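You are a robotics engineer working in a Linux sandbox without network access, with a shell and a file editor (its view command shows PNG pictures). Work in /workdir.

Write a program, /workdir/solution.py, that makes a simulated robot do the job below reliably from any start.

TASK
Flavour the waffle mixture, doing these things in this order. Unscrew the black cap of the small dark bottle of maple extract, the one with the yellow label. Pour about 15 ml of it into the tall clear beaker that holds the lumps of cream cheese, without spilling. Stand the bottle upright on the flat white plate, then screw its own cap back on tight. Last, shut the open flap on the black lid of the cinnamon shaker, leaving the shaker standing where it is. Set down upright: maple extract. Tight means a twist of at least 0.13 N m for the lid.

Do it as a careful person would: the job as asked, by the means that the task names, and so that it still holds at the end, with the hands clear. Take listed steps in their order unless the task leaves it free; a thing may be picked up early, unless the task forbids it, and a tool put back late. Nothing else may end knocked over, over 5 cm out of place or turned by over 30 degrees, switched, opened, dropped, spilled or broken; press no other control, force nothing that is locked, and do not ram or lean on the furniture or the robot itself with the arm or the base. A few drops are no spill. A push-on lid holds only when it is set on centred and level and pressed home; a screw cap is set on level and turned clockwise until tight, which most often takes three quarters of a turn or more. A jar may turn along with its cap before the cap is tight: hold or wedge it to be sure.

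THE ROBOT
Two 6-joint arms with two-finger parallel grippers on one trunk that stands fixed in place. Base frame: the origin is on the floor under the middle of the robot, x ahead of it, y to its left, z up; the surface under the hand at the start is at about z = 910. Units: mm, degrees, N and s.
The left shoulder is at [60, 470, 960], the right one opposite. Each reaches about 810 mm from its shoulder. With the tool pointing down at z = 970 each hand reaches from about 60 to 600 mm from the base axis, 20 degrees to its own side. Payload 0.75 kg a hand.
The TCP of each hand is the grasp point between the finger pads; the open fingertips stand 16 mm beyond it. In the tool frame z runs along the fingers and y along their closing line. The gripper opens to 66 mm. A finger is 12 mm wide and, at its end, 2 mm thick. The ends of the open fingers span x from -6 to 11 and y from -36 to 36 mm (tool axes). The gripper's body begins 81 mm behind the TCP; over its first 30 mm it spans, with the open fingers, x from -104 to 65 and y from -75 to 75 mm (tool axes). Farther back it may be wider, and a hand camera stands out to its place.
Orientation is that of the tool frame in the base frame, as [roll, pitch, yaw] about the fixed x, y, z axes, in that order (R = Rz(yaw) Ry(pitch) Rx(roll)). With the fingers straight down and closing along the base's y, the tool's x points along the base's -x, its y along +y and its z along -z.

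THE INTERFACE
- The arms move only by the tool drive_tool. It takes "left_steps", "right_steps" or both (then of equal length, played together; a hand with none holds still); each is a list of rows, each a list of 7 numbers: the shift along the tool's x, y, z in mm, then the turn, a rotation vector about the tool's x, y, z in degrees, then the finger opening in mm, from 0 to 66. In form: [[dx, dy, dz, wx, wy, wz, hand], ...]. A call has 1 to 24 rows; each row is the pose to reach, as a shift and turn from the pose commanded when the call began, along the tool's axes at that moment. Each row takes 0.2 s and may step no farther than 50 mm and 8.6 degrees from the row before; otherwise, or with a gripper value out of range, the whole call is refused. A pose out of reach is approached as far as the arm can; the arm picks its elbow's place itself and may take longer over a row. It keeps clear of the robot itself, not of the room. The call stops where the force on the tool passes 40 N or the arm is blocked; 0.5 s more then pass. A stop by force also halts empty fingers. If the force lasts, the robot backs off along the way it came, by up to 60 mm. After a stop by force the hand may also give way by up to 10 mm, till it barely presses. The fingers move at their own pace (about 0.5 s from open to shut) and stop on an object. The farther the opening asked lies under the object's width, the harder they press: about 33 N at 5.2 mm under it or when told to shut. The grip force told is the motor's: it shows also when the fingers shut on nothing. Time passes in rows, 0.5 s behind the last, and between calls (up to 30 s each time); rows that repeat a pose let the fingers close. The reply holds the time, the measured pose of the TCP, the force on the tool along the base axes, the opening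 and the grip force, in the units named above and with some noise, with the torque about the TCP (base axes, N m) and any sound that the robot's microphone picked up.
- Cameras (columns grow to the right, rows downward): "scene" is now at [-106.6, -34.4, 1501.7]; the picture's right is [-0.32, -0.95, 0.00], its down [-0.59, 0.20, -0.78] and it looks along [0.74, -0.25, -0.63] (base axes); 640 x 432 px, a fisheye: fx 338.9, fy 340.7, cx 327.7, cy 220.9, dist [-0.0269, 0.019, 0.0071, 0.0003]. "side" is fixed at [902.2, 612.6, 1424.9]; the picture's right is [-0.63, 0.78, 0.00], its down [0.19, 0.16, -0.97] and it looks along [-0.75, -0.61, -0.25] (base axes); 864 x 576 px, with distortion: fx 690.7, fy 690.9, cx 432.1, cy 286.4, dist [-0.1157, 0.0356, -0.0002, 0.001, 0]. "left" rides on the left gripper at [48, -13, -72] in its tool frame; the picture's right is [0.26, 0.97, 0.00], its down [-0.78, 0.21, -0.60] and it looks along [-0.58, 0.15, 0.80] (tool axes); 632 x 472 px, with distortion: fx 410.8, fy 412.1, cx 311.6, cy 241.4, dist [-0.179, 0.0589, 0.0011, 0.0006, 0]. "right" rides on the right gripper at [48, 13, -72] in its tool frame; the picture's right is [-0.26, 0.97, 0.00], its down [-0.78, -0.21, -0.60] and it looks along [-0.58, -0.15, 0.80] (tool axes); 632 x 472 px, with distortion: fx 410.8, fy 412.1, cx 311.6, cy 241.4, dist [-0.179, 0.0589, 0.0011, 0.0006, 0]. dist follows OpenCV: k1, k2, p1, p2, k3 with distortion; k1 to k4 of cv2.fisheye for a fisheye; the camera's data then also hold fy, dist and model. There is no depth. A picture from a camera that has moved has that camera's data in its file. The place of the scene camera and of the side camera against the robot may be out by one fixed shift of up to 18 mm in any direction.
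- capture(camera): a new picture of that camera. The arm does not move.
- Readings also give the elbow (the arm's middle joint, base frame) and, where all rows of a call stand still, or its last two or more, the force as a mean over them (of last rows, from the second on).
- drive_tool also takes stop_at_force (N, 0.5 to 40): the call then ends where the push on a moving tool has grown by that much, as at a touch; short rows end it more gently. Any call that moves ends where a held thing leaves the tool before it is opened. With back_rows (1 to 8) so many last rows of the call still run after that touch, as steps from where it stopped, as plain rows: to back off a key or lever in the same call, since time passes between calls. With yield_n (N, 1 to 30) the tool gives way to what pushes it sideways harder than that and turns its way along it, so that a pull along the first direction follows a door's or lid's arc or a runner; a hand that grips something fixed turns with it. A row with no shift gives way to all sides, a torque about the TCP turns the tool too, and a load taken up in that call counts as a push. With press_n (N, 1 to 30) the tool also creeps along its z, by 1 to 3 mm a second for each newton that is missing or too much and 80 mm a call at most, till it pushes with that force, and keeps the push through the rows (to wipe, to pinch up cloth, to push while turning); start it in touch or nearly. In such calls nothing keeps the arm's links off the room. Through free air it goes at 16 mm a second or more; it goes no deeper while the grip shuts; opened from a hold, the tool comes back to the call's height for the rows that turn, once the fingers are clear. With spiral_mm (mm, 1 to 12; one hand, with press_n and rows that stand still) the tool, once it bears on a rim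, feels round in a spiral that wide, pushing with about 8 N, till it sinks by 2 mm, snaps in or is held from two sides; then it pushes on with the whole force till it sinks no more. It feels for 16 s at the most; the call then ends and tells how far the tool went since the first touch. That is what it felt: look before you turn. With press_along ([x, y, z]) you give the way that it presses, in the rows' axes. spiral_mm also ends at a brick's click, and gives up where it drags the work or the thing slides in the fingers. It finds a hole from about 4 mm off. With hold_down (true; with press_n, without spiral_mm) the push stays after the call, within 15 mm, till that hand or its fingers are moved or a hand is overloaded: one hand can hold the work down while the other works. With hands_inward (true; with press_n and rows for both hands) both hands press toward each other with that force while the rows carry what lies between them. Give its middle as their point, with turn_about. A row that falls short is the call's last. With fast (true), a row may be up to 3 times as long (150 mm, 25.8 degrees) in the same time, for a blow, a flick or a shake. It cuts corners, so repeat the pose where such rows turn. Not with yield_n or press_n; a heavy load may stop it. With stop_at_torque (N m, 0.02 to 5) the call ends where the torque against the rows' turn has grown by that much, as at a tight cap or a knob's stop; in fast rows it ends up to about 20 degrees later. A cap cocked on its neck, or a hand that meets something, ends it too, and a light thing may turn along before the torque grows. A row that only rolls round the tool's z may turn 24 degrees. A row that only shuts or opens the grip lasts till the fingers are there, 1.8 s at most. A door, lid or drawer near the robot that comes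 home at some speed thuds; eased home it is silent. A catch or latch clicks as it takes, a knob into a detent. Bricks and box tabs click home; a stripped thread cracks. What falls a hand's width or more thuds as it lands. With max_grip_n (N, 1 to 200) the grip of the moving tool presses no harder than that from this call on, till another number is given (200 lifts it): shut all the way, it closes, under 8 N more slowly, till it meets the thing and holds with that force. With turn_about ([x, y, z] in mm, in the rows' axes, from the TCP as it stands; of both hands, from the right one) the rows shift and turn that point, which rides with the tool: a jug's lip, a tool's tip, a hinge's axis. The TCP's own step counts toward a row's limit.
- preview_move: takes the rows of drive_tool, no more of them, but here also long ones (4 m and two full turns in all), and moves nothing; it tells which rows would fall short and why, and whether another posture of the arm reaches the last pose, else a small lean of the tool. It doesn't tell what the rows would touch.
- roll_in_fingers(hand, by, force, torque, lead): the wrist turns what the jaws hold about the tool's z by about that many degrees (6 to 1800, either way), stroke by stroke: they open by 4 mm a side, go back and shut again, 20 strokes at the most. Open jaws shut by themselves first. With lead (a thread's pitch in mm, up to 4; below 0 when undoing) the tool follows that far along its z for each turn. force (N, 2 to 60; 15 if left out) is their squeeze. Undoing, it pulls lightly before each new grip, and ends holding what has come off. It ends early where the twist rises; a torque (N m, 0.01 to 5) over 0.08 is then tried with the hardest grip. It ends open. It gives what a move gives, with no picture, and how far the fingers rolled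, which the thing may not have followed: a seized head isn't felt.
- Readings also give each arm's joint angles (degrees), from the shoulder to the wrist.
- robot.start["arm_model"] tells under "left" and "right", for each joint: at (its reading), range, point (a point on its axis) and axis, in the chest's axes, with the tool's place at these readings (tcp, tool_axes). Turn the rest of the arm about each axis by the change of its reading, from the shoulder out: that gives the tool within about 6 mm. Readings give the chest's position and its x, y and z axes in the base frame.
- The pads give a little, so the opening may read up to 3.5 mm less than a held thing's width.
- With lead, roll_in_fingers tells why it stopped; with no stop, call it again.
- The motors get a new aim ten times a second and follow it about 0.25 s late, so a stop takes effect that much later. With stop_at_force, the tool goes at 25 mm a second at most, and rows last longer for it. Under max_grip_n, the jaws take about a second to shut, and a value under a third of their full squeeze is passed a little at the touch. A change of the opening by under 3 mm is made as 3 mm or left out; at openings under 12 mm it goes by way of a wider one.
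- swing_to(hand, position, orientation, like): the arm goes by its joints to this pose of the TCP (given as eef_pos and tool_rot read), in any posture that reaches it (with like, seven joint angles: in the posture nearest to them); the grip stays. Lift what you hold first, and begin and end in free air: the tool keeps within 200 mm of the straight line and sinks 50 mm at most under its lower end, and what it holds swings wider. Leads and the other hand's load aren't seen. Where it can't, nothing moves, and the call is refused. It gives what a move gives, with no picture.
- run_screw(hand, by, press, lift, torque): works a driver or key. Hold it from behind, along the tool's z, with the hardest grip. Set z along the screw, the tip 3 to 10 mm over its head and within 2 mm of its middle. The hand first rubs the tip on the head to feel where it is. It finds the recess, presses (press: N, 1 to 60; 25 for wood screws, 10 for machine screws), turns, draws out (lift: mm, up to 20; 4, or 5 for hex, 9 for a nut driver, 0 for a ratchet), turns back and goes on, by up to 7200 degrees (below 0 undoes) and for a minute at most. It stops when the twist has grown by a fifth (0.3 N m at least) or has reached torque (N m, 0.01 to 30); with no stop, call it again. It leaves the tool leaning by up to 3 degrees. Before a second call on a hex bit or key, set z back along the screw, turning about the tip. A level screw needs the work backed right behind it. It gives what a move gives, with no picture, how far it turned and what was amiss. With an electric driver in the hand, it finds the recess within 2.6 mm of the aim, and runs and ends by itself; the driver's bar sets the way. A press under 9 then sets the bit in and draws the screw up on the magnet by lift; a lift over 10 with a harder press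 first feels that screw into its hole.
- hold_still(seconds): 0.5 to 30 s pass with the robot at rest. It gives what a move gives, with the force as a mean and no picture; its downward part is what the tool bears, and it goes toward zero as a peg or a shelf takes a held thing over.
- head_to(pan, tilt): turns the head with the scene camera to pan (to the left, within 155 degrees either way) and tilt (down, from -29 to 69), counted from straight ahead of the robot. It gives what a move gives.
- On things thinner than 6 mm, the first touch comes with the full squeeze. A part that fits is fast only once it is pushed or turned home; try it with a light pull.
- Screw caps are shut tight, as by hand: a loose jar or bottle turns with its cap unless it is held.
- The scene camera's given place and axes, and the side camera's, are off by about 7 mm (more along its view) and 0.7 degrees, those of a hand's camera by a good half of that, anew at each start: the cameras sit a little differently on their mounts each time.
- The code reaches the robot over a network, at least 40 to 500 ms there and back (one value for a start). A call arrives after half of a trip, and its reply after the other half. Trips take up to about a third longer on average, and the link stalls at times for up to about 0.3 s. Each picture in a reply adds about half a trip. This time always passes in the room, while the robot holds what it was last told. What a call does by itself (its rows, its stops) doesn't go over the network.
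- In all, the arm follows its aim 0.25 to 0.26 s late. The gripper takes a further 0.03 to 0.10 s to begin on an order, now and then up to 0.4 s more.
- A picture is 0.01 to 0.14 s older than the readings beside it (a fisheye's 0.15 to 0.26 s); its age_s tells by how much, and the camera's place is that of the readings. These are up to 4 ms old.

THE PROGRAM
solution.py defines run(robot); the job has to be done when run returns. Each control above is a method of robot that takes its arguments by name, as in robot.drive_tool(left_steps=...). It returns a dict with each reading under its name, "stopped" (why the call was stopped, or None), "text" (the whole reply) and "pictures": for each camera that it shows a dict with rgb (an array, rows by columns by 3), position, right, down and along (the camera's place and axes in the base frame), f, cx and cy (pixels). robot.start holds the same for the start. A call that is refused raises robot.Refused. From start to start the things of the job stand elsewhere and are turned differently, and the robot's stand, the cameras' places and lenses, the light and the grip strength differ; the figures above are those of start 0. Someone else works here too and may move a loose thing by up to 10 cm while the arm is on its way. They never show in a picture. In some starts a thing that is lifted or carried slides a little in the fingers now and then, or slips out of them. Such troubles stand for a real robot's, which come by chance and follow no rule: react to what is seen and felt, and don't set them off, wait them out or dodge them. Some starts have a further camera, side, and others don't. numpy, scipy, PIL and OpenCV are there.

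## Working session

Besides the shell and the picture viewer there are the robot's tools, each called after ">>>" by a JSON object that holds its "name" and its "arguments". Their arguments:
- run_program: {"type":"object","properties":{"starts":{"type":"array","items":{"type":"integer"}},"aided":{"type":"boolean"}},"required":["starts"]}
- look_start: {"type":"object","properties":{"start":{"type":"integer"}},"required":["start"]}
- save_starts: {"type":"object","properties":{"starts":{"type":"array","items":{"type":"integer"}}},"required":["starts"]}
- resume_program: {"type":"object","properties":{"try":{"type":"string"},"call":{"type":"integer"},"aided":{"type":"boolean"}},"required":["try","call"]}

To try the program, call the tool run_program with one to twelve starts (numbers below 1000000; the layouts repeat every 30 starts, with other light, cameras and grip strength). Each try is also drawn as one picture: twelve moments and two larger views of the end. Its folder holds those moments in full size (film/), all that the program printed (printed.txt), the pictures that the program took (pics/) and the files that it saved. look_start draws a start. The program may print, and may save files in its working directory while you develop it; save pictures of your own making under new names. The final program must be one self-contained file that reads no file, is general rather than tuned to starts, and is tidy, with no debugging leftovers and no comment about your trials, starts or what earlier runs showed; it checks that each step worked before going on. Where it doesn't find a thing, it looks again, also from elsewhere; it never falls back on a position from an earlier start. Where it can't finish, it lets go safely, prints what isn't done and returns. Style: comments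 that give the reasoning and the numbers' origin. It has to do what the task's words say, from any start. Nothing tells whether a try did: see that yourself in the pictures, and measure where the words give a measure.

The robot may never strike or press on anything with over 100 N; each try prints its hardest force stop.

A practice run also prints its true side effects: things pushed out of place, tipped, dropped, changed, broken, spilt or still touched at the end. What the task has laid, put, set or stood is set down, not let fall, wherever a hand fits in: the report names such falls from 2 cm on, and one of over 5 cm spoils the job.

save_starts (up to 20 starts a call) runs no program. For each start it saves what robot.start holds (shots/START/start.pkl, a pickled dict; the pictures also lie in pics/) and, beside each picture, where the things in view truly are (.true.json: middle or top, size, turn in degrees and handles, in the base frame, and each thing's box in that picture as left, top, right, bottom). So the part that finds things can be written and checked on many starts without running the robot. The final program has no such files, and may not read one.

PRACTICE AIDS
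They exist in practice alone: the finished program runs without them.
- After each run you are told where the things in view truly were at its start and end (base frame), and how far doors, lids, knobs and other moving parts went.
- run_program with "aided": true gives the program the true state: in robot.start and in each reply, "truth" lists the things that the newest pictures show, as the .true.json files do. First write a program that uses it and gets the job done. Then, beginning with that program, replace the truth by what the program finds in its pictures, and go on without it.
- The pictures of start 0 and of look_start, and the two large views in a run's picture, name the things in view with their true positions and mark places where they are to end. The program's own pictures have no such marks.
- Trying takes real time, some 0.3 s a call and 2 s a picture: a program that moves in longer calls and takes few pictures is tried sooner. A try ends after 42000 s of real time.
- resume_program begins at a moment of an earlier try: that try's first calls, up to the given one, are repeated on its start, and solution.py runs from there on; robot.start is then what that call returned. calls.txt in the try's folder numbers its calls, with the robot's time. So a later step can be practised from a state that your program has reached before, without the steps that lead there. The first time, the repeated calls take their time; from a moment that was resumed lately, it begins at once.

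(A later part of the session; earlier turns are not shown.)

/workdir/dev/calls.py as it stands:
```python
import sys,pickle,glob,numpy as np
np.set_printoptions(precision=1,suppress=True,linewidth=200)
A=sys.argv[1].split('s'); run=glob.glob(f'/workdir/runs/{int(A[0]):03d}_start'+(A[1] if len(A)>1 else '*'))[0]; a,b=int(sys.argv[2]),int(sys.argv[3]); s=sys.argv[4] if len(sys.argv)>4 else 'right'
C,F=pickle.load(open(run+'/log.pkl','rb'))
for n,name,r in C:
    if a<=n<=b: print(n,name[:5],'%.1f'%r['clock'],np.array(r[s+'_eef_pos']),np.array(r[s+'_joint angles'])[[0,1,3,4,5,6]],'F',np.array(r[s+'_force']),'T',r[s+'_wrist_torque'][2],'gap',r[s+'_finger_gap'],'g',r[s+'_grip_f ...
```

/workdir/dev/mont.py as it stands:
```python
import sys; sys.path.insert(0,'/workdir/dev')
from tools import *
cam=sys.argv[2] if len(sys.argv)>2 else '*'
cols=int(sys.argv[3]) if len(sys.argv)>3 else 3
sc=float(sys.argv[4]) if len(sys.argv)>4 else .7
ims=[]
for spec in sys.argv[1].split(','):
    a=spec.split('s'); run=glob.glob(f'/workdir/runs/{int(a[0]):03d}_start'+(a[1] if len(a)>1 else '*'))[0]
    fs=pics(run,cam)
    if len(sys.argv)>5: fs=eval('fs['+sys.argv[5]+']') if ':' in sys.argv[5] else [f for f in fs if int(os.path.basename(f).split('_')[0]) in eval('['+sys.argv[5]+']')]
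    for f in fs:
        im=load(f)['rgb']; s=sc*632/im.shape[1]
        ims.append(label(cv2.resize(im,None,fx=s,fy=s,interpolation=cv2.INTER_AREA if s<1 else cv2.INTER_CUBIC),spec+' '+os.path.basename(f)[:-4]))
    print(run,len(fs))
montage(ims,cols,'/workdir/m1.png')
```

>>> {"name": "run_program", "arguments": {"starts": [0,1,2,3,8,13,14,15,16,17,18,19], "aided": true}}

```text
start 0: the program ran to its end; ended at 431 s after 297 calls; force stops 0; side effects: none; picture: runs/043_start0/film.png
truly, at the start (base frame, mm): maple extract bottle middle [473.0, -79.0, 955.0], turned -17.0 degrees; mixing beaker middle [375.0, 64.0, 1005.0], turned -117.0 degrees; side plate middle [350.0, -232.0, 920.0], turned 100.0 degrees; cinnamon shaker flap middle [379.0, 180.0, 1055.0], turned to 88.0 degrees (shut 0.0, open 110.0); tongs middle [514.0, -431.0, 925.0], turned -90.0 degrees; cinnamon shaker cap middle [380.0, 180.0, 1029.0], turned -90.0 degrees; cereal bowl middle [564.0, 377.0, 962.0], turned -90.0 degrees; cinnamon shaker middle [380.0, 180.0, 972.0], turned -90.0 degrees; stick blender middle [575.0, -341.0, 940.0], turned -90.0 degrees; blender button middle [575.0, -232.0, 969.0], slid to -0.0 (shut 0.0, open 3.0); cream cheese slice middle [363.0, 70.0, 971.0]
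truly, at the end (base frame, mm): maple extract bottle middle [346.0, -226.0, 962.0], turned 143.0 degrees; mixing beaker middle [375.0, 64.0, 1005.0], turned -117.0 degrees; side plate middle [350.0, -232.0, 920.0], turned 100.0 degrees; cinnamon shaker flap middle [366.0, 180.0, 1041.0], turned to -0.0 degrees (shut 0.0, open 110.0); lid middle [346.0, -226.0, 1002.0], turned -77.0 degrees; tongs middle [514.0, -431.0, 925.0], turned -90.0 degrees; cinnamon shaker cap middle [380.0, 180.0, 1029.0], turned -90.0 degrees; cereal bowl middle [564.0, 377.0, 962.0], turned -90.0 degrees; cinnamon shaker middle [380.0, 180.0, 972.0], turned -90.0 degrees; stick blender middle [575.0, -341.0, 940.0], turned -90.0 degrees; blender button middle [575.0, -232.0, 969.0], slid to -0.0 (shut 0.0, open 3.0); cream cheese slice middle [363.0, 70.0, 971.0]
truly, parts that move: cinnamon shaker flap turns from 0 (shut) to 110 (open) degrees: 88 at the start, -0 to 88 on the way, -0 at the end; blender button slides from 0 (shut) to 3 (open) mm: -0 at the start, -0 to -0 on the way, -0 at the end; left gadget drawer slides from 0 (shut) to 360 (open) mm: 0 at the start, 0 to 0 on the way, 0 at the end; right gadget drawer slides from 0 (shut) to 360 (open) mm: 0 at the start, 0 to 0 on the way, 0 at the end; cutlery drawer slides from 0 (shut) to 360 (open) mm: 0 at the start, 0 to 0 on the way, 0 at the end

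start 1: the program ran to its end; ended at 368 s after 251 calls; force stops 1, the hardest at 40 N; side effects: none; picture: runs/043_start1/film.png
truly, at the start (base frame, mm): maple extract bottle middle [551.0, -137.0, 955.0], turned 64.0 degrees; mixing beaker middle [419.0, -100.0, 1005.0], turned 9.0 degrees; side plate middle [445.0, -391.0, 920.0], turned 161.0 degrees; cinnamon shaker flap middle [479.0, 80.0, 1055.0], turned to 88.0 degrees (shut 0.0, open 110.0); tongs middle [614.0, -531.0, 925.0], turned -90.0 degrees; cream cheese slice middle [421.0, -115.0, 971.0]; blender button middle [675.0, -332.0, 969.0], slid to -0.0 (shut 0.0, open 3.0); stick blender middle [675.0, -441.0, 940.0], turned -90.0 degrees; cream cheese lump middle [415.0, -101.0, 939.0]; lid middle [551.0, -137.0, 995.0], turned 64.0 degrees
truly, at the end (base frame, mm): maple extract bottle middle [442.0, -390.0, 962.0], turned 133.0 degrees; mixing beaker middle [419.0, -100.0, 1005.0], turned 9.0 degrees; side plate middle [445.0, -391.0, 920.0], turned 160.0 degrees; cinnamon shaker flap middle [468.0, 79.0, 1041.0], turned to -0.0 degrees (shut 0.0, open 110.0); lid middle [442.0, -390.0, 1002.0], turned -77.0 degrees; tongs middle [614.0, -531.0, 925.0], turned -90.0 degrees; cream cheese slice middle [421.0, -115.0, 971.0]; cream cheese lump middle [415.0, -101.0, 939.0]
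truly, parts that move: cinnamon shaker flap turns from 0 (shut) to 110 (open) degrees: 88 at the start, -0 to 88 on the way, -0 at the end; blender button slides from 0 (shut) to 3 (open) mm: -0 at the start, -0 to -0 on the way, -0 at the end; left gadget drawer slides from 0 (shut) to 360 (open) mm: 0 at the start, 0 to 0 on the way, 0 at the end; right gadget drawer slides from 0 (shut) to 360 (open) mm: 0 at the start, 0 to 0 on the way, 0 at the end; cutlery drawer slides from 0 (shut) to 360 (open) mm: 0 at the start, 0 to 0 on the way, 0 at the end

start 2: the program ran to its end; ended at 440 s after 296 calls; force stops 0; side effects: none; picture: runs/043_start2/film.png
truly, at the start (base frame, mm): maple extract bottle middle [265.0, -144.0, 955.0], turned -91.0 degrees; mixing beaker middle [316.0, 0.0, 1005.0], turned 110.0 degrees; side plate middle [335.0, -310.0, 920.0], turned -104.0 degrees; cinnamon shaker flap middle [379.0, 180.0, 1055.0], turned to 88.0 degrees (shut 0.0, open 110.0); tongs middle [514.0, -431.0, 925.0], turned -90.0 degrees; cinnamon shaker cap middle [380.0, 180.0, 1029.0], turned -90.0 degrees; cereal bowl middle [564.0, 377.0, 962.0], turned -90.0 degrees; cinnamon shaker middle [380.0, 180.0, 972.0], turned -90.0 degrees; lid middle [265.0, -144.0, 995.0], turned -91.0 degrees; stick blender middle [575.0, -341.0, 940.0], turned -90.0 degrees; blender button middle [575.0, -232.0, 969.0], slid to -0.0 (shut 0.0, open 3.0)
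truly, at the end (base frame, mm): maple extract bottle middle [336.0, -305.0, 962.0], turned 12.0 degrees; mixing beaker middle [316.0, 0.0, 1005.0], turned 110.0 degrees; side plate middle [335.0, -310.0, 920.0], turned -104.0 degrees; cinnamon shaker flap middle [366.0, 180.0, 1041.0], turned to -0.0 degrees (shut 0.0, open 110.0); lid middle [336.0, -305.0, 1002.0], turned -141.0 degrees; cinnamon shaker cap middle [380.0, 180.0, 1029.0], turned -90.0 degrees; tongs middle [514.0, -431.0, 925.0], turned -90.0 degrees; cereal bowl middle [564.0, 377.0, 962.0], turned -90.0 degrees; cinnamon shaker middle [380.0, 180.0, 972.0], turned -90.0 degrees; stick blender middle [575.0, -341.0, 940.0], turned -90.0 degrees; blender button middle [575.0, -232.0, 969.0], slid to -0.0 (shut 0.0, open 3.0)
truly, parts that move: cinnamon shaker flap turns from 0 (shut) to 110 (open) degrees: 88 at the start, -0 to 88 on the way, -0 at the end; blender button slides from 0 (shut) to 3 (open) mm: -0 at the start, -0 to -0 on the way, -0 at the end; left gadget drawer slides from 0 (shut) to 360 (open) mm: 0 at the start, 0 to 0 on the way, 0 at the end; cutlery drawer slides from 0 (shut) to 360 (open) mm: 0 at the start, 0 to 0 on the way, 0 at the end; right gadget drawer slides from 0 (shut) to 360 (open) mm: 0 at the start, 0 to 0 on the way, 0 at the end; blender beater disc turns from 0 (shut) to 360 (open) degrees: -0 at the start, -0 to -0 on the way, -0 at the end

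start 3: the program ran to its end; ended at 472 s after 292 calls; force stops 0; side effects: none; picture: runs/043_start3/film.png
truly, at the start (base frame, mm): maple extract bottle middle [457.0, 2.0, 955.0], turned 72.0 degrees; mixing beaker middle [496.0, 120.0, 1005.0], turned 5.0 degrees; side plate middle [385.0, -221.0, 920.0], turned 52.0 degrees; cinnamon shaker flap middle [429.0, 230.0, 1055.0], turned to 88.0 degrees (shut 0.0, open 110.0); cinnamon shaker cap middle [430.0, 230.0, 1029.0], turned -90.0 degrees; cinnamon shaker middle [430.0, 230.0, 972.0], turned -90.0 degrees; tongs middle [564.0, -381.0, 925.0], turned -90.0 degrees; cereal bowl middle [614.0, 427.0, 962.0], turned -90.0 degrees
truly, at the end (base frame, mm): maple extract bottle middle [387.0, -218.0, 962.0], turned -135.0 degrees; mixing beaker middle [496.0, 120.0, 1005.0], turned 5.0 degrees; side plate middle [385.0, -221.0, 920.0], turned 51.0 degrees; cinnamon shaker flap middle [416.0, 230.0, 1041.0], turned to -0.0 degrees (shut 0.0, open 110.0); cinnamon shaker cap middle [430.0, 230.0, 1029.0], turned -90.0 degrees; lid middle [387.0, -218.0, 1002.0], turned 2.0 degrees; cinnamon shaker middle [430.0, 230.0, 972.0], turned -90.0 degrees; cereal bowl middle [614.0, 427.0, 962.0], turned -90.0 degrees; tongs middle [564.0, -381.0, 925.0], turned -90.0 degrees
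truly, parts that move: cinnamon shaker flap turns from 0 (shut) to 110 (open) degrees: 88 at the start, -0 to 88 on the way, -0 at the end; blender button slides from 0 (shut) to 3 (open) mm: -0 at the start, -0 to -0 on the way, -0 at the end; left gadget drawer slides from 0 (shut) to 360 (open) mm: 0 at the start, 0 to 0 on the way, 0 at the end; right gadget drawer slides from 0 (shut) to 360 (open) mm: 0 at the start, 0 to 0 on the way, 0 at the end; blender beater disc turns from 0 (shut) to 360 (open) degrees: -0 at the start, -0 to -0 on the way, -0 at the end; cutlery drawer slides from 0 (shut) to 360 (open) mm: 0 at the start, 0 to 0 on the way, 0 at the end

start 8: the program ran to its end; ended at 387 s after 267 calls; force stops 1, the hardest at 40 N; side effects: none; picture: runs/043_start8/film.png
truly, at the start (base frame, mm): maple extract bottle middle [364.0, 30.0, 955.0], turned -102.0 degrees; mixing beaker middle [450.0, 46.0, 1005.0], turned -90.0 degrees; side plate middle [342.0, -172.0, 920.0], turned 19.0 degrees; cinnamon shaker flap middle [379.0, 180.0, 1055.0], turned to 88.0 degrees (shut 0.0, open 110.0); tongs middle [514.0, -431.0, 925.0], turned -90.0 degrees; cinnamon shaker cap middle [380.0, 180.0, 1029.0], turned -90.0 degrees; cereal bowl middle [564.0, 377.0, 962.0], turned -90.0 degrees; cinnamon shaker middle [380.0, 180.0, 972.0], turned -90.0 degrees; stick blender middle [575.0, -341.0, 940.0], turned -90.0 degrees; blender button middle [575.0, -232.0, 969.0], slid to -0.0 (shut 0.0, open 3.0); paper towel middle [640.0, -638.0, 911.0], its own corners [[503.0, -568.0, 911.0], [508.0, -718.0, 911.0], [777.0, -708.0, 911.0], [772.0, -558.0, 911.0]], 100% lying open
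truly, at the end (base frame, mm): maple extract bottle middle [345.0, -169.0, 962.0], turned 127.0 degrees; mixing beaker middle [450.0, 46.0, 1005.0], turned -90.0 degrees; side plate middle [342.0, -172.0, 920.0], turned 19.0 degrees; cinnamon shaker flap middle [366.0, 180.0, 1041.0], turned to -0.0 degrees (shut 0.0, open 110.0); tongs middle [514.0, -431.0, 925.0], turned -90.0 degrees; cinnamon shaker cap middle [380.0, 180.0, 1029.0], turned -90.0 degrees; lid middle [345.0, -169.0, 1002.0], turned -83.0 degrees; cereal bowl middle [564.0, 377.0, 962.0], turned -90.0 degrees; cinnamon shaker middle [380.0, 180.0, 972.0], turned -90.0 degrees; stick blender middle [575.0, -341.0, 940.0], turned -90.0 degrees; blender button middle [575.0, -232.0, 969.0], slid to -0.0 (shut 0.0, open 3.0)
truly, parts that move: cinnamon shaker flap turns from 0 (shut) to 110 (open) degrees: 88 at the start, -0 to 88 on the way, -0 at the end; blender button slides from 0 (shut) to 3 (open) mm: -0 at the start, -0 to -0 on the way, -0 at the end; cutlery drawer slides from 0 (shut) to 360 (open) mm: 0 at the start, 0 to 0 on the way, 0 at the end; left gadget drawer slides from 0 (shut) to 360 (open) mm: 0 at the start, 0 to 0 on the way, 0 at the end; right gadget drawer slides from 0 (shut) to 360 (open) mm: 0 at the start, 0 to 0 on the way, 0 at the end

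start 13: the program ran to its end; ended at 426 s after 260 calls; force stops 0; side effects: none; picture: runs/043_start13/film.png
truly, at the start (base frame, mm): maple extract bottle middle [299.0, -184.0, 955.0], turned 91.0 degrees; mixing beaker middle [370.0, -47.0, 1005.0], turned -70.0 degrees; side plate middle [347.0, -331.0, 920.0], turned 28.0 degrees; cinnamon shaker flap middle [379.0, 130.0, 1055.0], turned to 88.0 degrees (shut 0.0, open 110.0); tongs middle [514.0, -481.0, 925.0], turned -90.0 degrees; lid middle [299.0, -184.0, 995.0], turned 91.0 degrees; cereal bowl middle [564.0, 327.0, 962.0], turned -90.0 degrees; cinnamon shaker cap middle [380.0, 130.0, 1029.0], turned -90.0 degrees; stick blender middle [575.0, -391.0, 940.0], turned -90.0 degrees; blender button middle [575.0, -282.0, 969.0], slid to -0.0 (shut 0.0, open 3.0); cinnamon shaker middle [380.0, 130.0, 972.0], turned -90.0 degrees; left gadget drawer middle [447.0, -343.0, 758.0], slid to 0.0 (shut 0.0, open 360.0)
truly, at the end (base frame, mm): maple extract bottle middle [339.0, -330.0, 962.0], turned -94.0 degrees; mixing beaker middle [370.0, -47.0, 1005.0], turned -70.0 degrees; side plate middle [347.0, -331.0, 920.0], turned 27.0 degrees; cinnamon shaker flap middle [366.0, 130.0, 1041.0], turned to -0.0 degrees (shut 0.0, open 110.0); lid middle [339.0, -330.0, 1002.0], turned 55.0 degrees; tongs middle [514.0, -481.0, 925.0], turned -90.0 degrees; cereal bowl middle [564.0, 327.0, 962.0], turned -90.0 degrees; cinnamon shaker cap middle [380.0, 130.0, 1029.0], turned -90.0 degrees; stick blender middle [575.0, -391.0, 940.0], turned -90.0 degrees; blender button middle [575.0, -282.0, 969.0], slid to -0.0 (shut 0.0, open 3.0); cinnamon shaker middle [380.0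, 130.0, 972.0], turned -90.0 degrees
truly, parts that move: cinnamon shaker flap turns from 0 (shut) to 110 (open) degrees: 88 at the start, -0 to 88 on the way, -0 at the end; blender button slides from 0 (shut) to 3 (open) mm: -0 at the start, -0 to -0 on the way, -0 at the end; left gadget drawer slides from 0 (shut) to 360 (open) mm: 0 at the start, 0 to 0 on the way, 0 at the end; right gadget drawer slides from 0 (shut) to 360 (open) mm: 0 at the start, 0 to 0 on the way, 0 at the end; cutlery drawer slides from 0 (shut) to 360 (open) mm: 0 at the start, 0 to 0 on the way, 0 at the end

start 14: the program ran to its end; ended at 311 s after 232 calls; force stops 0; side effects: none; picture: runs/043_start14/film.png
truly, at the start (base frame, mm): maple extract bottle middle [419.0, -144.0, 955.0], turned -23.0 degrees; mixing beaker middle [382.0, 33.0, 1005.0], turned -138.0 degrees; side plate middle [400.0, -334.0, 920.0], turned -30.0 degrees; cinnamon shaker flap middle [429.0, 180.0, 1055.0], turned to 88.0 degrees (shut 0.0, open 110.0); cinnamon shaker cap middle [430.0, 180.0, 1029.0], turned -90.0 degrees; tongs middle [564.0, -431.0, 925.0], turned -90.0 degrees; cinnamon shaker middle [430.0, 180.0, 972.0], turned -90.0 degrees; lid middle [419.0, -144.0, 995.0], turned -23.0 degrees; cereal bowl middle [614.0, 377.0, 962.0], turned -90.0 degrees; stick blender middle [625.0, -341.0, 940.0], turned -90.0 degrees; blender button middle [625.0, -232.0, 969.0], slid to -0.0 (shut 0.0, open 3.0)
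truly, at the end (base frame, mm): maple extract bottle middle [394.0, -337.0, 962.0], turned 120.0 degrees; mixing beaker middle [382.0, 33.0, 1005.0], turned -138.0 degrees; side plate middle [400.0, -334.0, 920.0], turned -30.0 degrees; cinnamon shaker flap middle [416.0, 180.0, 1041.0], turned to -0.0 degrees (shut 0.0, open 110.0); lid middle [394.0, -337.0, 1002.0], turned -94.0 degrees; cinnamon shaker cap middle [430.0, 180.0, 1029.0], turned -90.0 degrees; tongs middle [564.0, -431.0, 925.0], turned -90.0 degrees; cinnamon shaker middle [430.0, 180.0, 972.0], turned -90.0 degrees; cereal bowl middle [614.0, 377.0, 962.0], turned -90.0 degrees; stick blender middle [625.0, -341.0, 940.0], turned -90.0 degrees; blender button middle [625.0, -232.0, 969.0], slid to -0.0 (shut 0.0, open 3.0)
truly, parts that move: cinnamon shaker flap turns from 0 (shut) to 110 (open) degrees: 88 at the start, -0 to 88 on the way, -0 at the end; blender button slides from 0 (shut) to 3 (open) mm: -0 at the start, -0 to -0 on the way, -0 at the end; left gadget drawer slides from 0 (shut) to 360 (open) mm: 0 at the start, 0 to 0 on the way, 0 at the end; right gadget drawer slides from 0 (shut) to 360 (open) mm: 0 at the start, 0 to 0 on the way, 0 at the end; cutlery drawer slides from 0 (shut) to 360 (open) mm: 0 at the start, 0 to 0 on the way, 0 at the end

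start 15: the program ran to its end; ended at 409 s after 279 calls; force stops 0; side effects: none; picture: runs/043_start15/film.png
truly, at the start (base frame, mm): maple extract bottle middle [540.0, -167.0, 955.0], turned 131.0 degrees; mixing beaker middle [403.0, -79.0, 1005.0], turned 164.0 degrees; side plate middle [460.0, -373.0, 920.0], turned -148.0 degrees; cinnamon shaker flap middle [479.0, 80.0, 1055.0], turned to 88.0 degrees (shut 0.0, open 110.0); tongs middle [614.0, -531.0, 925.0], turned -90.0 degrees; lid middle [540.0, -167.0, 995.0], turned 131.0 degrees; blender button middle [675.0, -332.0, 969.0], slid to -0.0 (shut 0.0, open 3.0); cinnamon shaker cap middle [480.0, 80.0, 1029.0], turned -90.0 degrees; stick blender middle [675.0, -441.0, 940.0], turned -90.0 degrees
truly, at the end (base frame, mm): maple extract bottle middle [457.0, -372.0, 962.0], turned -110.0 degrees; mixing beaker middle [403.0, -79.0, 1005.0], turned 164.0 degrees; side plate middle [460.0, -373.0, 920.0], turned -148.0 degrees; cinnamon shaker flap middle [466.0, 80.0, 1041.0], turned to -0.0 degrees (shut 0.0, open 110.0); lid middle [457.0, -372.0, 1002.0], turned 32.0 degrees; tongs middle [614.0, -531.0, 925.0], turned -90.0 degrees; cinnamon shaker cap middle [480.0, 80.0, 1029.0], turned -90.0 degrees; blender button middle [675.0, -332.0, 969.0], slid to -0.0 (shut 0.0, open 3.0)
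truly, parts that move: cinnamon shaker flap turns from 0 (shut) to 110 (open) degrees: 88 at the start, -0 to 89.9 on the way, -0 at the end; blender button slides from 0 (shut) to 3 (open) mm: -0 at the start, -0 to -0 on the way, -0 at the end; left gadget drawer slides from 0 (shut) to 360 (open) mm: 0 at the start, 0 to 0 on the way, 0 at the end; right gadget drawer slides from 0 (shut) to 360 (open) mm: 0 at the start, 0 to 0 on the way, 0 at the end; cutlery drawer slides from 0 (shut) to 360 (open) mm: 0 at the start, 0 to 0 on the way, 0 at the end

start 16: the program ran to its end; ended at 52 s after 34 calls; force stops 0; side effects: extract tipped; picture: runs/043_start16/film.png
truly, at the start (base frame, mm): maple extract bottle middle [457.0, -51.0, 955.0], turned -75.0 degrees; mixing beaker middle [410.0, 200.0, 1005.0], turned 118.0 degrees; side plate middle [402.0, -225.0, 920.0], turned 35.0 degrees; cinnamon shaker flap middle [429.0, 330.0, 1055.0], turned to 88.0 degrees (shut 0.0, open 110.0); cinnamon shaker cap middle [430.0, 330.0, 1029.0], turned -90.0 degrees; cinnamon shaker middle [430.0, 330.0, 972.0], turned -90.0 degrees; cream cheese slice middle [423.0, 207.0, 971.0]; cream cheese lump middle [412.0, 197.0, 939.0]; cereal bowl middle [614.0, 527.0, 962.0], turned -90.0 degrees; blender beater disc middle [625.0, -367.0, 940.0], turned to -0.0 degrees (shut 0.0, open 360.0); tongs middle [564.0, -281.0, 925.0], turned -90.0 degrees
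truly, at the end (base frame, mm): maple extract bottle middle [488.0, -337.0, 938.0], turned 130.0 degrees; mixing beaker middle [410.0, 200.0, 1005.0], turned 118.0 degrees; side plate middle [402.0, -225.0, 920.0], turned 35.0 degrees; cinnamon shaker flap middle [429.0, 330.0, 1055.0], turned to 88.0 degrees (shut 0.0, open 110.0); cinnamon shaker cap middle [430.0, 330.0, 1029.0], turned -90.0 degrees; cinnamon shaker middle [430.0, 330.0, 972.0], turned -90.0 degrees; lid middle [525.0, -349.0, 947.0], turned 130.0 degrees; cream cheese slice middle [423.0, 207.0, 971.0]; cream cheese lump middle [412.0, 197.0, 939.0]; cereal bowl middle [614.0, 527.0, 962.0], turned -90.0 degrees; tongs middle [564.0, -281.0, 925.0], turned -90.0 degrees
truly, parts that move: cinnamon shaker flap turns from 0 (shut) to 110 (open) degrees: 88 at the start, 88 to 88 on the way, 88 at the end; blender beater disc turns from 0 (shut) to 360 (open) degrees: -0 at the start, -0 to -0 on the way, -0 at the end; blender button slides from 0 (shut) to 3 (open) mm: -0 at the start, -0 to -0 on the way, -0 at the end; left gadget drawer slides from 0 (shut) to 360 (open) mm: 0 at the start, 0 to 0 on the way, 0 at the end
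ble(f"cannot find the {missing[0]}")
<run_path>.Trouble: cannot find the bottle

start 17: the program ran to its end; ended at 377 s after 237 calls; force stops 1, the hardest at 40 N; side effects: none; picture: runs/043_start17/film.png
truly, at the start (base frame, mm): maple extract bottle middle [313.0, -133.0, 955.0], turned 116.0 degrees; mixing beaker middle [428.0, -2.0, 1005.0], turned -163.0 degrees; side plate middle [434.0, -389.0, 920.0], turned -98.0 degrees; cinnamon shaker flap middle [429.0, 130.0, 1055.0], turned to 88.0 degrees (shut 0.0, open 110.0); tongs middle [564.0, -481.0, 925.0], turned -90.0 degrees; lid middle [313.0, -133.0, 995.0], turned 116.0 degrees; cinnamon shaker cap middle [430.0, 130.0, 1029.0], turned -90.0 degrees; cereal bowl middle [614.0, 327.0, 962.0], turned -90.0 degrees; cinnamon shaker middle [430.0, 130.0, 972.0], turned -90.0 degrees; stick blender middle [625.0, -391.0, 940.0], turned -90.0 degrees; blender button middle [625.0, -282.0, 969.0], slid to -0.0 (shut 0.0, open 3.0)
truly, at the end (base frame, mm): maple extract bottle middle [434.0, -386.0, 962.0], turned 163.0 degrees; mixing beaker middle [428.0, -2.0, 1005.0], turned -163.0 degrees; side plate middle [434.0, -389.0, 920.0], turned -98.0 degrees; cinnamon shaker flap middle [416.0, 130.0, 1041.0], turned to -0.0 degrees (shut 0.0, open 110.0); lid middle [434.0, -386.0, 1002.0], turned -48.0 degrees; tongs middle [564.0, -481.0, 925.0], turned -90.0 degrees; cinnamon shaker cap middle [430.0, 130.0, 1029.0], turned -90.0 degrees; cereal bowl middle [614.0, 327.0, 962.0], turned -90.0 degrees; cinnamon shaker middle [430.0, 130.0, 972.0], turned -90.0 degrees; stick blender middle [625.0, -391.0, 940.0], turned -90.0 degrees; blender button middle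 [625.0, -282.0, 969.0], slid to -0.0 (shut 0.0, open 3.0)
truly, parts that move: cinnamon shaker flap turns from 0 (shut) to 110 (open) degrees: 88 at the start, -0 to 88 on the way, -0 at the end; blender button slides from 0 (shut) to 3 (open) mm: -0 at the start, -0 to -0 on the way, -0 at the end; left gadget drawer slides from 0 (shut) to 360 (open) mm: 0 at the start, 0 to 0 on the way, 0 at the end; cutlery drawer slides from 0 (shut) to 360 (open) mm: 0 at the start, 0 to 0 on the way, 0 at the end; right gadget drawer slides from 0 (shut) to 360 (open) mm: 0 at the start, 0 to 0 on the way, 0 at the end

start 18: the program ran to its end; ended at 377 s after 246 calls; force stops 0; side effects: none; picture: runs/043_start18/film.png
truly, at the start (base frame, mm): maple extract bottle middle [278.0, -71.0, 955.0], turned 92.0 degrees; mixing beaker middle [416.0, 4.0, 1005.0], turned -69.0 degrees; side plate middle [379.0, -323.0, 920.0], turned -84.0 degrees; cinnamon shaker flap middle [379.0, 180.0, 1055.0], turned to 88.0 degrees (shut 0.0, open 110.0); tongs middle [514.0, -431.0, 925.0], turned -90.0 degrees; cinnamon shaker cap middle [380.0, 180.0, 1029.0], turned -90.0 degrees; cereal bowl middle [564.0, 377.0, 962.0], turned -90.0 degrees; blender beater disc middle [575.0, -517.0, 940.0], turned to -0.0 degrees (shut 0.0, open 360.0); cinnamon shaker middle [380.0, 180.0, 972.0], turned -90.0 degrees; stick blender middle [575.0, -341.0, 940.0], turned -90.0 degrees; blender button middle [575.0, -232.0, 969.0], slid to -0.0 (shut 0.0, open 3.0); lid middle [278.0, -71.0, 995.0], turned 92.0 degrees
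truly, at the end (base frame, mm): maple extract bottle middle [379.0, -323.0, 962.0], turned 127.0 degrees; mixing beaker middle [416.0, 4.0, 1005.0], turned -69.0 degrees; side plate middle [379.0, -323.0, 920.0], turned -84.0 degrees; cinnamon shaker flap middle [366.0, 180.0, 1041.0], turned to -0.0 degrees (shut 0.0, open 110.0); lid middle [379.0, -323.0, 1002.0], turned -94.0 degrees; cinnamon shaker cap middle [380.0, 180.0, 1029.0], turned -90.0 degrees; tongs middle [514.0, -431.0, 925.0], turned -90.0 degrees; cereal bowl middle [564.0, 377.0, 962.0], turned -90.0 degrees; cinnamon shaker middle [380.0, 180.0, 972.0], turned -90.0 degrees; blender beater disc middle [575.0, -517.0, 940.0], turned to -0.0 degrees (shut 0.0, open 360.0); stick blender middle [575.0, -341.0, 940.0], turned -90.0 degrees; blender button middle [575.0, -232.0, 969.0], slid to -0.0 (shut 0.0, open 3.0)
truly, parts that move: cinnamon shaker flap turns from 0 (shut) to 110 (open) degrees: 88 at the start, -0 to 88 on the way, -0 at the end; blender beater disc turns from 0 (shut) to 360 (open) degrees: -0 at the start, -0 to -0 on the way, -0 at the end; blender button slides from 0 (shut) to 3 (open) mm: -0 at the start, -0 to -0 on the way, -0 at the end; left gadget drawer slides from 0 (shut) to 360 (open) mm: 0 at the start, 0 to 0 on the way, 0 at the end; cutlery drawer slides from 0 (shut) to 360 (open) mm: 0 at the start, 0 to 0 on the way, 0 at the end; right gadget drawer slides from 0 (shut) to 360 (open) mm: 0 at the start, 0 to 0 on the way, 0 at the end

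start 19: the program ran to its end; ended at 435 s after 255 calls; force stops 1, the hardest at 40 N; side effects: none; picture: runs/043_start19/film.png
truly, at the start (base frame, mm): maple extract bottle middle [420.0, 98.0, 955.0], turned -37.0 degrees; mixing beaker middle [544.0, 172.0, 1005.0], turned 51.0 degrees; side plate middle [485.0, -251.0, 920.0], turned -15.0 degrees; cinnamon shaker flap middle [529.0, 330.0, 1055.0], turned to 88.0 degrees (shut 0.0, open 110.0); cinnamon shaker cap middle [530.0, 330.0, 1029.0], turned -90.0 degrees; cinnamon shaker middle [530.0, 330.0, 972.0], turned -90.0 degrees; lid middle [420.0, 98.0, 995.0], turned -37.0 degrees; cream cheese slice middle [555.0, 163.0, 971.0]; cream cheese lump middle [542.0, 169.0, 939.0]
truly, at the end (base frame, mm): maple extract bottle middle [482.0, -249.0, 962.0], turned 96.0 degrees; mixing beaker middle [544.0, 172.0, 1005.0], turned 51.0 degrees; side plate middle [485.0, -251.0, 920.0], turned -15.0 degrees; cinnamon shaker flap middle [516.0, 330.0, 1041.0], turned to -0.0 degrees (shut 0.0, open 110.0); cinnamon shaker cap middle [530.0, 330.0, 1029.0], turned -90.0 degrees; cinnamon shaker middle [530.0, 330.0, 972.0], turned -90.0 degrees; lid middle [482.0, -249.0, 1002.0], turned -120.0 degrees; cream cheese slice middle [555.0, 163.0, 971.0]; cream cheese lump middle [542.0, 169.0, 939.0]
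truly, parts that move: cinnamon shaker flap turns from 0 (shut) to 110 (open) degrees: 88 at the start, -0 to 88 on the way, -0 at the end; blender button slides from 0 (shut) to 3 (open) mm: -0 at the start, -0 to -0 on the way, -0 at the end; left gadget drawer slides from 0 (shut) to 360 (open) mm: 0 at the start, 0 to 0 on the way, 0 at the end; cutlery drawer slides from 0 (shut) to 360 (open) mm: 0 at the start, 0 to 0 on the way, 0 at the end; right gadget drawer slides from 0 (shut) to 360 (open) mm: 0 at the start, 0 to 0 on the way, 0 at the end; blender beater disc turns from 0 (shut) to 360 (open) degrees: -0 at the start, -0 to -0 on the way, -0 at the end
```

```bash
cd /workdir && python3 dev/sum.py 43 | cut -c1-700 && cat runs/043_start16/log.txt | cut -c1-220
```

```text
043_start0 | stood 910.8 | hc16.0 | stood 909.9 | stood 918.6 | hc17.4 | sd20.0 | sd20.2 | hc17.6 | mouth moved [0.3 1.2 0. ] | true16.2 | mouth err [ 1.3 -2. ] | > 294 heard: click | landings 2 | low {'CAPPED': 0.34, 'LABELLED': 0.72, 'UNCAPPED': 0.35, 'PLATE_RIM': 0.69, 'CAP': 0.75, 'CAP_TOP': 0.39, 'LID': 0.97} | == shut_flap call 297 t 430.6 real 43 ma
043_start1 | stood 907.7 | hc16.0 | stood 909.6 | stood 916.3 | hc16.0 | sd16.4 | sd16.0 | hc15.6 | mouth moved [0.5 0.4 0. ] | true15.7 | mouth err [2.9 0.5] | STOP 214 stopped in row 5 (right hand): the force on the tool passed its limit at 40 N (the readings are from after the stop); the commanded pose is n | > 248 heard: click | landings 1 | low {'CAPPED': 0.42, 'LABELLED': 0.71, 'UNCAPPED': 0.33, 'PLATE_RIM': 0.74, 'CAP': 0.77, 'CAP_TOP': 0.36, 'LID': 0.91} | == shut_flap call 251 t 368.4 real 55 ma
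043_start13 | stood 911.5 | hc16.0 | stood 910.1 | stood 916.2 | hc17.7 | sd22.4 | sd22.1 | hc17.4 | mouth moved [1.6 0.3 0. ] | true16.6 | mouth err [-1.5 -1. ] | > 257 heard: click | landings 2 | low {'CAPPED': 0.34, 'LABELLED': 0.76, 'UNCAPPED': 0.25, 'PLATE_RIM': 0.71, 'CAP': 0.73, 'CAP_TOP': 0.3, 'LID': 0.97} | == shut_flap call 260 t 425.8 real 45 ma
043_start14 | hc16.0 | stood 909.8 | stood 917.8 | hc16.2 | sd19.3 | sd19.3 | hc16.2 | mouth moved [0.4 0.5 0. ] | true17.7 | mouth err [ 1.3 -0.5] | > 229 heard: click | landings 1 | low {'CAPPED': 0.42, 'LABELLED': 0.74, 'UNCAPPED': 0.37, 'PLATE_RIM': 0.76, 'CAP': 0.79, 'CAP_TOP': 0.15, 'LID': 0.98} | == shut_flap call 232 t 311.0 real 50 ma
043_start15 | stood 908.3 | hc16.0 | stood 909.6 | stood 916.1 | hc16.1 | sd20.3 | sd20.0 | hc15.8 | mouth moved [0.2 0.4 0. ] | true13.2 | mouth err [-0.7 -0.4] | > 276 heard: click | landings 2 | low {'CAPPED': 0.41, 'LABELLED': 0.7, 'UNCAPPED': 0.3, 'PLATE_RIM': 0.79, 'CAP': 0.79, 'CAP_TOP': 0.5, 'LID': 0.95} | == shut_flap call 279 t 409.0 real 49 ma
043_start16 | STOP 19 stopped in row 10 (right hand): the held thing left the tool; the commanded pose is now the measured one | FAIL fetch_bottle [('fetch_bottle', 1019), ('pick_bottle', 951), ('survey', 833)] <run_path>.Trouble: cannot find the bottle | landings None | low {'CAPPED': 0.58} | 
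043_start17 | hc16.0 | stood 914.0 | stood 918.9 | hc19.0 | sd22.0 | sd21.9 | hc18.8 | mouth moved [0.2 0.5 0. ] | true20.3 | mouth err [-0.1 -1.3] | STOP 201 stopped in row 6 (right hand): the force on the tool passed its limit at 40 N (the readings are from after the stop); the commanded pose is n | > 234 heard: click | landings 2 | low {'CAPPED': 0.36, 'LABELLED': 0.8, 'UNCAPPED': 0.32, 'PLATE_RIM': 0.8, 'CAP': 0.75, 'CAP_TOP': 0.66, 'LID': 0.99} | == shut_flap call 237 t 376.5 real 64 ma
043_start18 | hc16.0 | stood 914.4 | stood 916.8 | hc18.4 | sd20.3 | sd21.6 | hc19.7 | mouth moved [ 0.5 -0.1  0. ] | true20.3 | mouth err [1.7 0.4] | > 243 heard: click | landings 2 | low {'CAPPED': 0.21, 'LABELLED': 0.76, 'UNCAPPED': 0.31, 'PLATE_RIM': 0.7, 'CAP': 0.74, 'CAP_TOP': 0.67, 'LID': 0.98} | == shut_flap call 246 t 377.2 real 55 ma
043_start19 | stood 902.3 | hc16.0 | stood 910.0 | stood 916.5 | hc16.2 | sd18.5 | sd18.6 | hc16.3 | mouth moved [-0.7  1.1 -0. ] | true16.2 | mouth err [ 2.3 -0.8] | STOP 222 stopped in row 1 (right hand): the force on the tool passed its limit at 40 N (the readings are from after the stop); the commanded pose is n | > 252 heard: click | landings 1 | low {'CAPPED': 0.39, 'LABELLED': 0.76, 'UNCAPPED': 0.4, 'PLATE_RIM': 0.73, 'CAP': 0.73, 'CAP_TOP': 0.56, 'LID': 0.95} | == shut_flap call 255 t 435.2 real 45 ma
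043_start2 | stood 909.4 | hc16.0 | stood 909.4 | stood 917.4 | hc15.4 | sd15.5 | sd17.2 | hc17.1 | mouth moved [0.9 0.2 0. ] | true16.4 | mouth err [ 2.2 -1. ] | > 293 heard: click | landings 2 | low {'CAPPED': 0.43, 'LABELLED': 0.68, 'UNCAPPED': 0.45, 'PLATE_RIM': 0.8, 'CAP': 0.76, 'CAP_TOP': 0.32, 'LID': 0.99} | == shut_flap call 296 t 440.2 real 46 ma
043_start3 | stood 901.6 | hc16.0 | stood 910.0 | stood 915.7 | hc15.3 | sd18.4 | sd14.6 | hc11.5 | mouth moved [ 0.1  0.5 -0. ] | true2.9 | mouth err [ 1.4 -1.7] | > 289 heard: click | landings 2 | low {'CAPPED': 0.39, 'LABELLED': 0.83, 'UNCAPPED': 0.34, 'PLATE_RIM': 0.72, 'CAP': 0.77, 'CAP_TOP': 0.31, 'LID': 0.98} | == shut_flap call 292 t 471.9 real 40 ma
043_start8 | stood 920.4 | hc16.0 | stood 908.2 | stood 918.1 | hc16.6 | sd17.7 | sd17.8 | hc16.7 | mouth moved [-0.7  0.5 -0. ] | true14.8 | mouth err [ 2.3 -0.3] | STOP 235 stopped in row 1 (right hand): the force on the tool passed its limit at 40 N (the readings are from after the stop); the commanded pose is n | > 264 heard: click | landings 1 | low {'CAPPED': 0.49, 'LABELLED': 0.65, 'UNCAPPED': 0.48, 'PLATE_RIM': 0.98, 'CAP': 0.71, 'CAP_TOP': 0.48, 'LID': 0.98} | == shut_flap call 267 t 386.5 real 39 ma
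   find (7, 'right') CAPPED 0.65 [464.9 -56.1 909.4] d [ 32.3 -10.5  -0.6] lean [-2.1  2.4]
   find (10, 'right') CAPPED 0.71 [450.4 -39.8 910.4] d [-0.5 -0.5  0.4] lean [-0.6  0.4]
   find (12, 'right') CAPPED 0.66 [449.1 -38.8 909.9] d [ 1.8 -1.  -0.2] lean [-1.2 -0.8]
   find (15, 'right') CAPPED 0.58 [444.9 -42.9 907.3] d [1.8 0.2 0.6] lean [-0.5 -0.4]
   fingers 0 16 right [438.9 -47.7 993.3] q [47.8 23.6 74.6  0.9 53.3 -0.6] lead [-0.1 -0.3  0.   0.2 -0.2  0.1] gap 21.8 F [-5.9, -6.0, -0.3] T 0.03
   STOP 19 stopped in row 10 (right hand): the held thing left the tool; the commanded pose is now the measured one
   fingers 66 20 right [ 479.1 -268.9 1110.6] q [25.2  1.5 83.5  1.  65.5 -0.4] lead [ 0.  -0.   0.1 -0.3 -0.   0.1] gap 65.8 F [1.2, 1.3, 0.2] T -0.03
FAIL fetch_bottle [('fetch_bottle', 1019), ('pick_bottle', 951), ('survey', 833)] <run_path>.Trouble: cannot find the bottle
    31 left [ 300.2  469.4 1158. ] q [  0.3 -19.2  90.8  -0.1 109.    0.2] lead [-0.1 -0.   0.  -0.  -0.1  0. ] gap 66.0 F [1.1, 1.1, -0.1] T 0.0
    31 right [ 293.6 -469.7 1163. ] q [ -0.9 -21.2  91.4   1.2 108.6  -0.6] lead [ 0.6 -0.5  0.  -0.7  0.2  0.5] gap 65.8 F [7.0, 0.9, 3.2] T 0.02
```

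View /workdir/runs/043_start16/film.png

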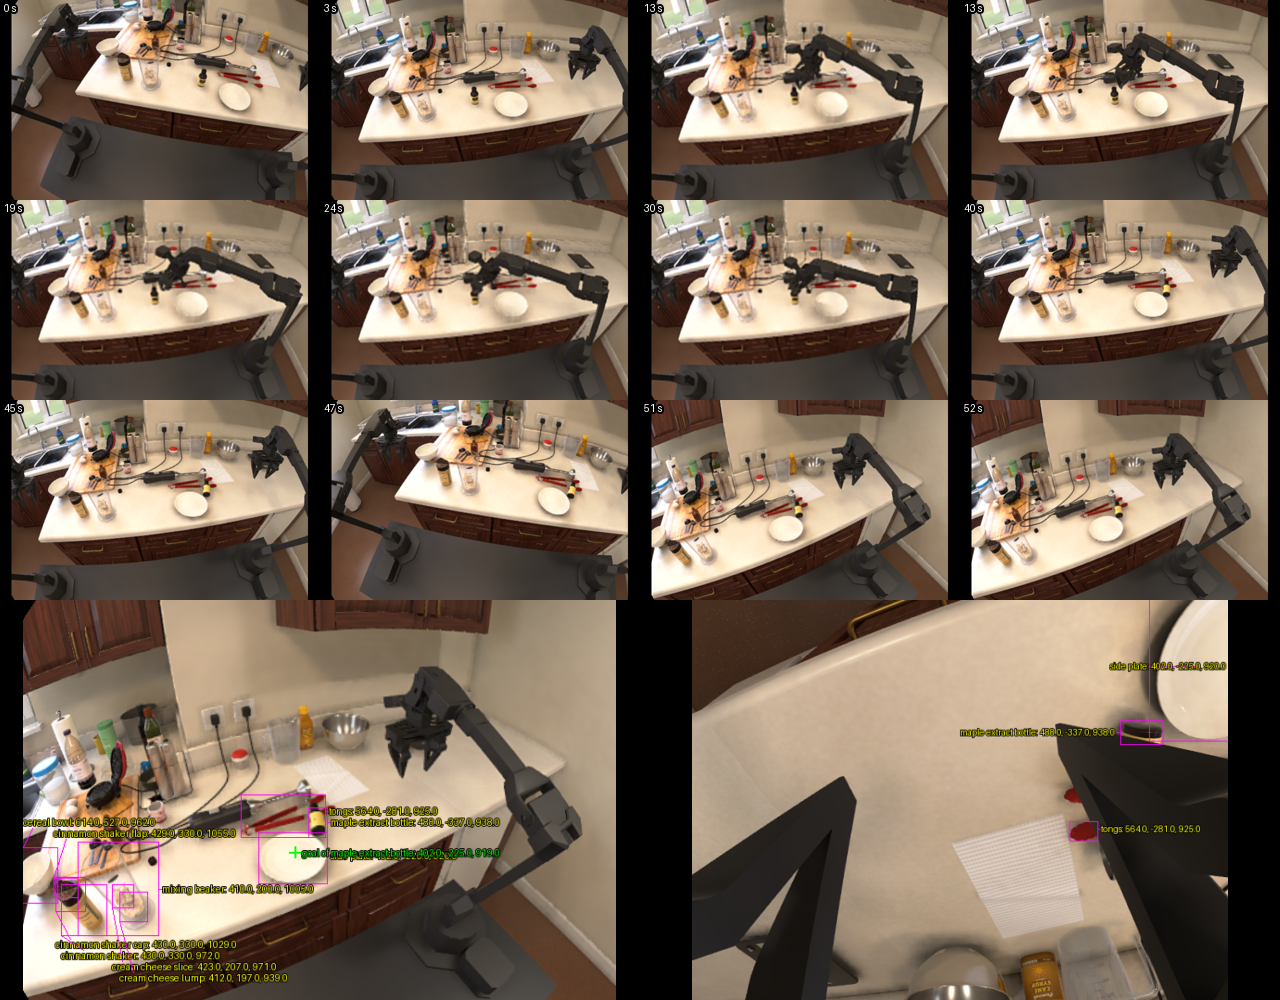

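```bash
cd /workdir && python3 dev/calls.py 43s16 13 21; cat runs/043_start16/calls.txt | sed -n 14,22p | cut -c1-200; ls runs/043_start16 runs/043_start16/film; python3 dev/mont.py 43s16 right 2 1 "12,15"; grep -n "STOP" runs/0[0-4]*/log.txt | grep "left the tool" | cut -c1-140
```

```text
13 drive 26.2 [452.7 -52.4 997.8] [47.9 23.5 74.7 -4.3 51.2  0.4] F [-14.9 -15.   -3.9] T -0.08 gap 66.0 g 0.0
14 drive 27.0 [451.4 -52.2 996.6] [47.9 23.6 74.5 -3.7 51.6 -0.3] F [-10.9 -11.3  -4. ] T -0.02 gap 66.0 g 0.1
16 drive 29.8 [451.1 -51.8 996.4] [47.9 23.6 74.5 -3.4 51.6 -0.6] F [-5.9 -6.  -0.3] T 0.03 gap 21.8 g 33.0
17 drive 31.2 [ 451.4  -57.5 1008.1] [47.5 23.2 72.6 -3.4 55.1 -0.9] F [ -2.   -0.4 -10.8] T -0.02 gap 21.8 g 32.9
18 drive 33.0 [ 433.   -74.8 1094.7] [48.  17.5 64.8 -4.  68.  -0.3] F [ -0.7  -1.8 -11.4] T 0.04 gap 21.8 g 33.1
19 drive 36.0 [ 489.5 -279.6 1113.7] [25.2  1.6 83.4 -3.5 63.9 -0.4] F [-2.2 -2.  -2.3] T 0.04 gap 0.0 g 25.8
20 drive 37.5 [ 489.4 -279.  1113.8] [25.2  1.6 83.5 -3.3 63.9 -0.4] F [1.2 1.3 0.2] T -0.03 gap 65.8 g 0.0
21 drive 40.3 [ 301.3 -482.9 1164.3] [ -0.6 -21.   91.1  -3.1 106.7  -0.6] F [12.1  0.9  9.8] T 0.06 gap 65.8 g 0.1
14 27.0 s drive_tool
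15 27.1 s capture
16 29.8 s drive_tool
17 31.2 s drive_tool
18 33.0 s drive_tool
19 36.0 s drive_tool
20 37.5 s drive_tool
21 40.3 s drive_tool
22 40.4 s capture
runs/043_start16:
calls.txt
film
film.png
log.pkl
log.txt
looks.pkl
pics
printed.txt
solution.py

runs/043_start16/film:
00_0s.png
01_3s.png
02_13s.png
03_13s.png
04_19s.png
05_24s.png
06_30s.png
07_40s.png
08_45s.png
09_47s.png
10_51s.png
11_52s.png
/workdir/runs/043_start16 2
runs/026_start0/log.txt:15:   STOP 49 stopped in row 1 (right hand): the held thing left the tool; the commanded pose is now the measured on
runs/036_start2/log.txt:23:   STOP 77 stopped in row 1 (right hand): the held thing left the tool; the commanded pose is now the measured on
runs/036_start3/log.txt:24:   STOP 81 stopped in row 3 (right hand): the held thing left the tool; the commanded pose is now the measured on
runs/037_start2/log.txt:22:   STOP 72 stopped in row 1 (right hand): the held thing left the tool; the commanded pose is now the measured on
runs/037_start6/log.txt:12:   STOP 39 stopped in row 1 (right hand): the held thing left the tool; the commanded pose is now the measured on
runs/043_start16/log.txt:6:   STOP 19 stopped in row 10 (right hand): the held thing left the tool; the commanded pose is now the measured o
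```

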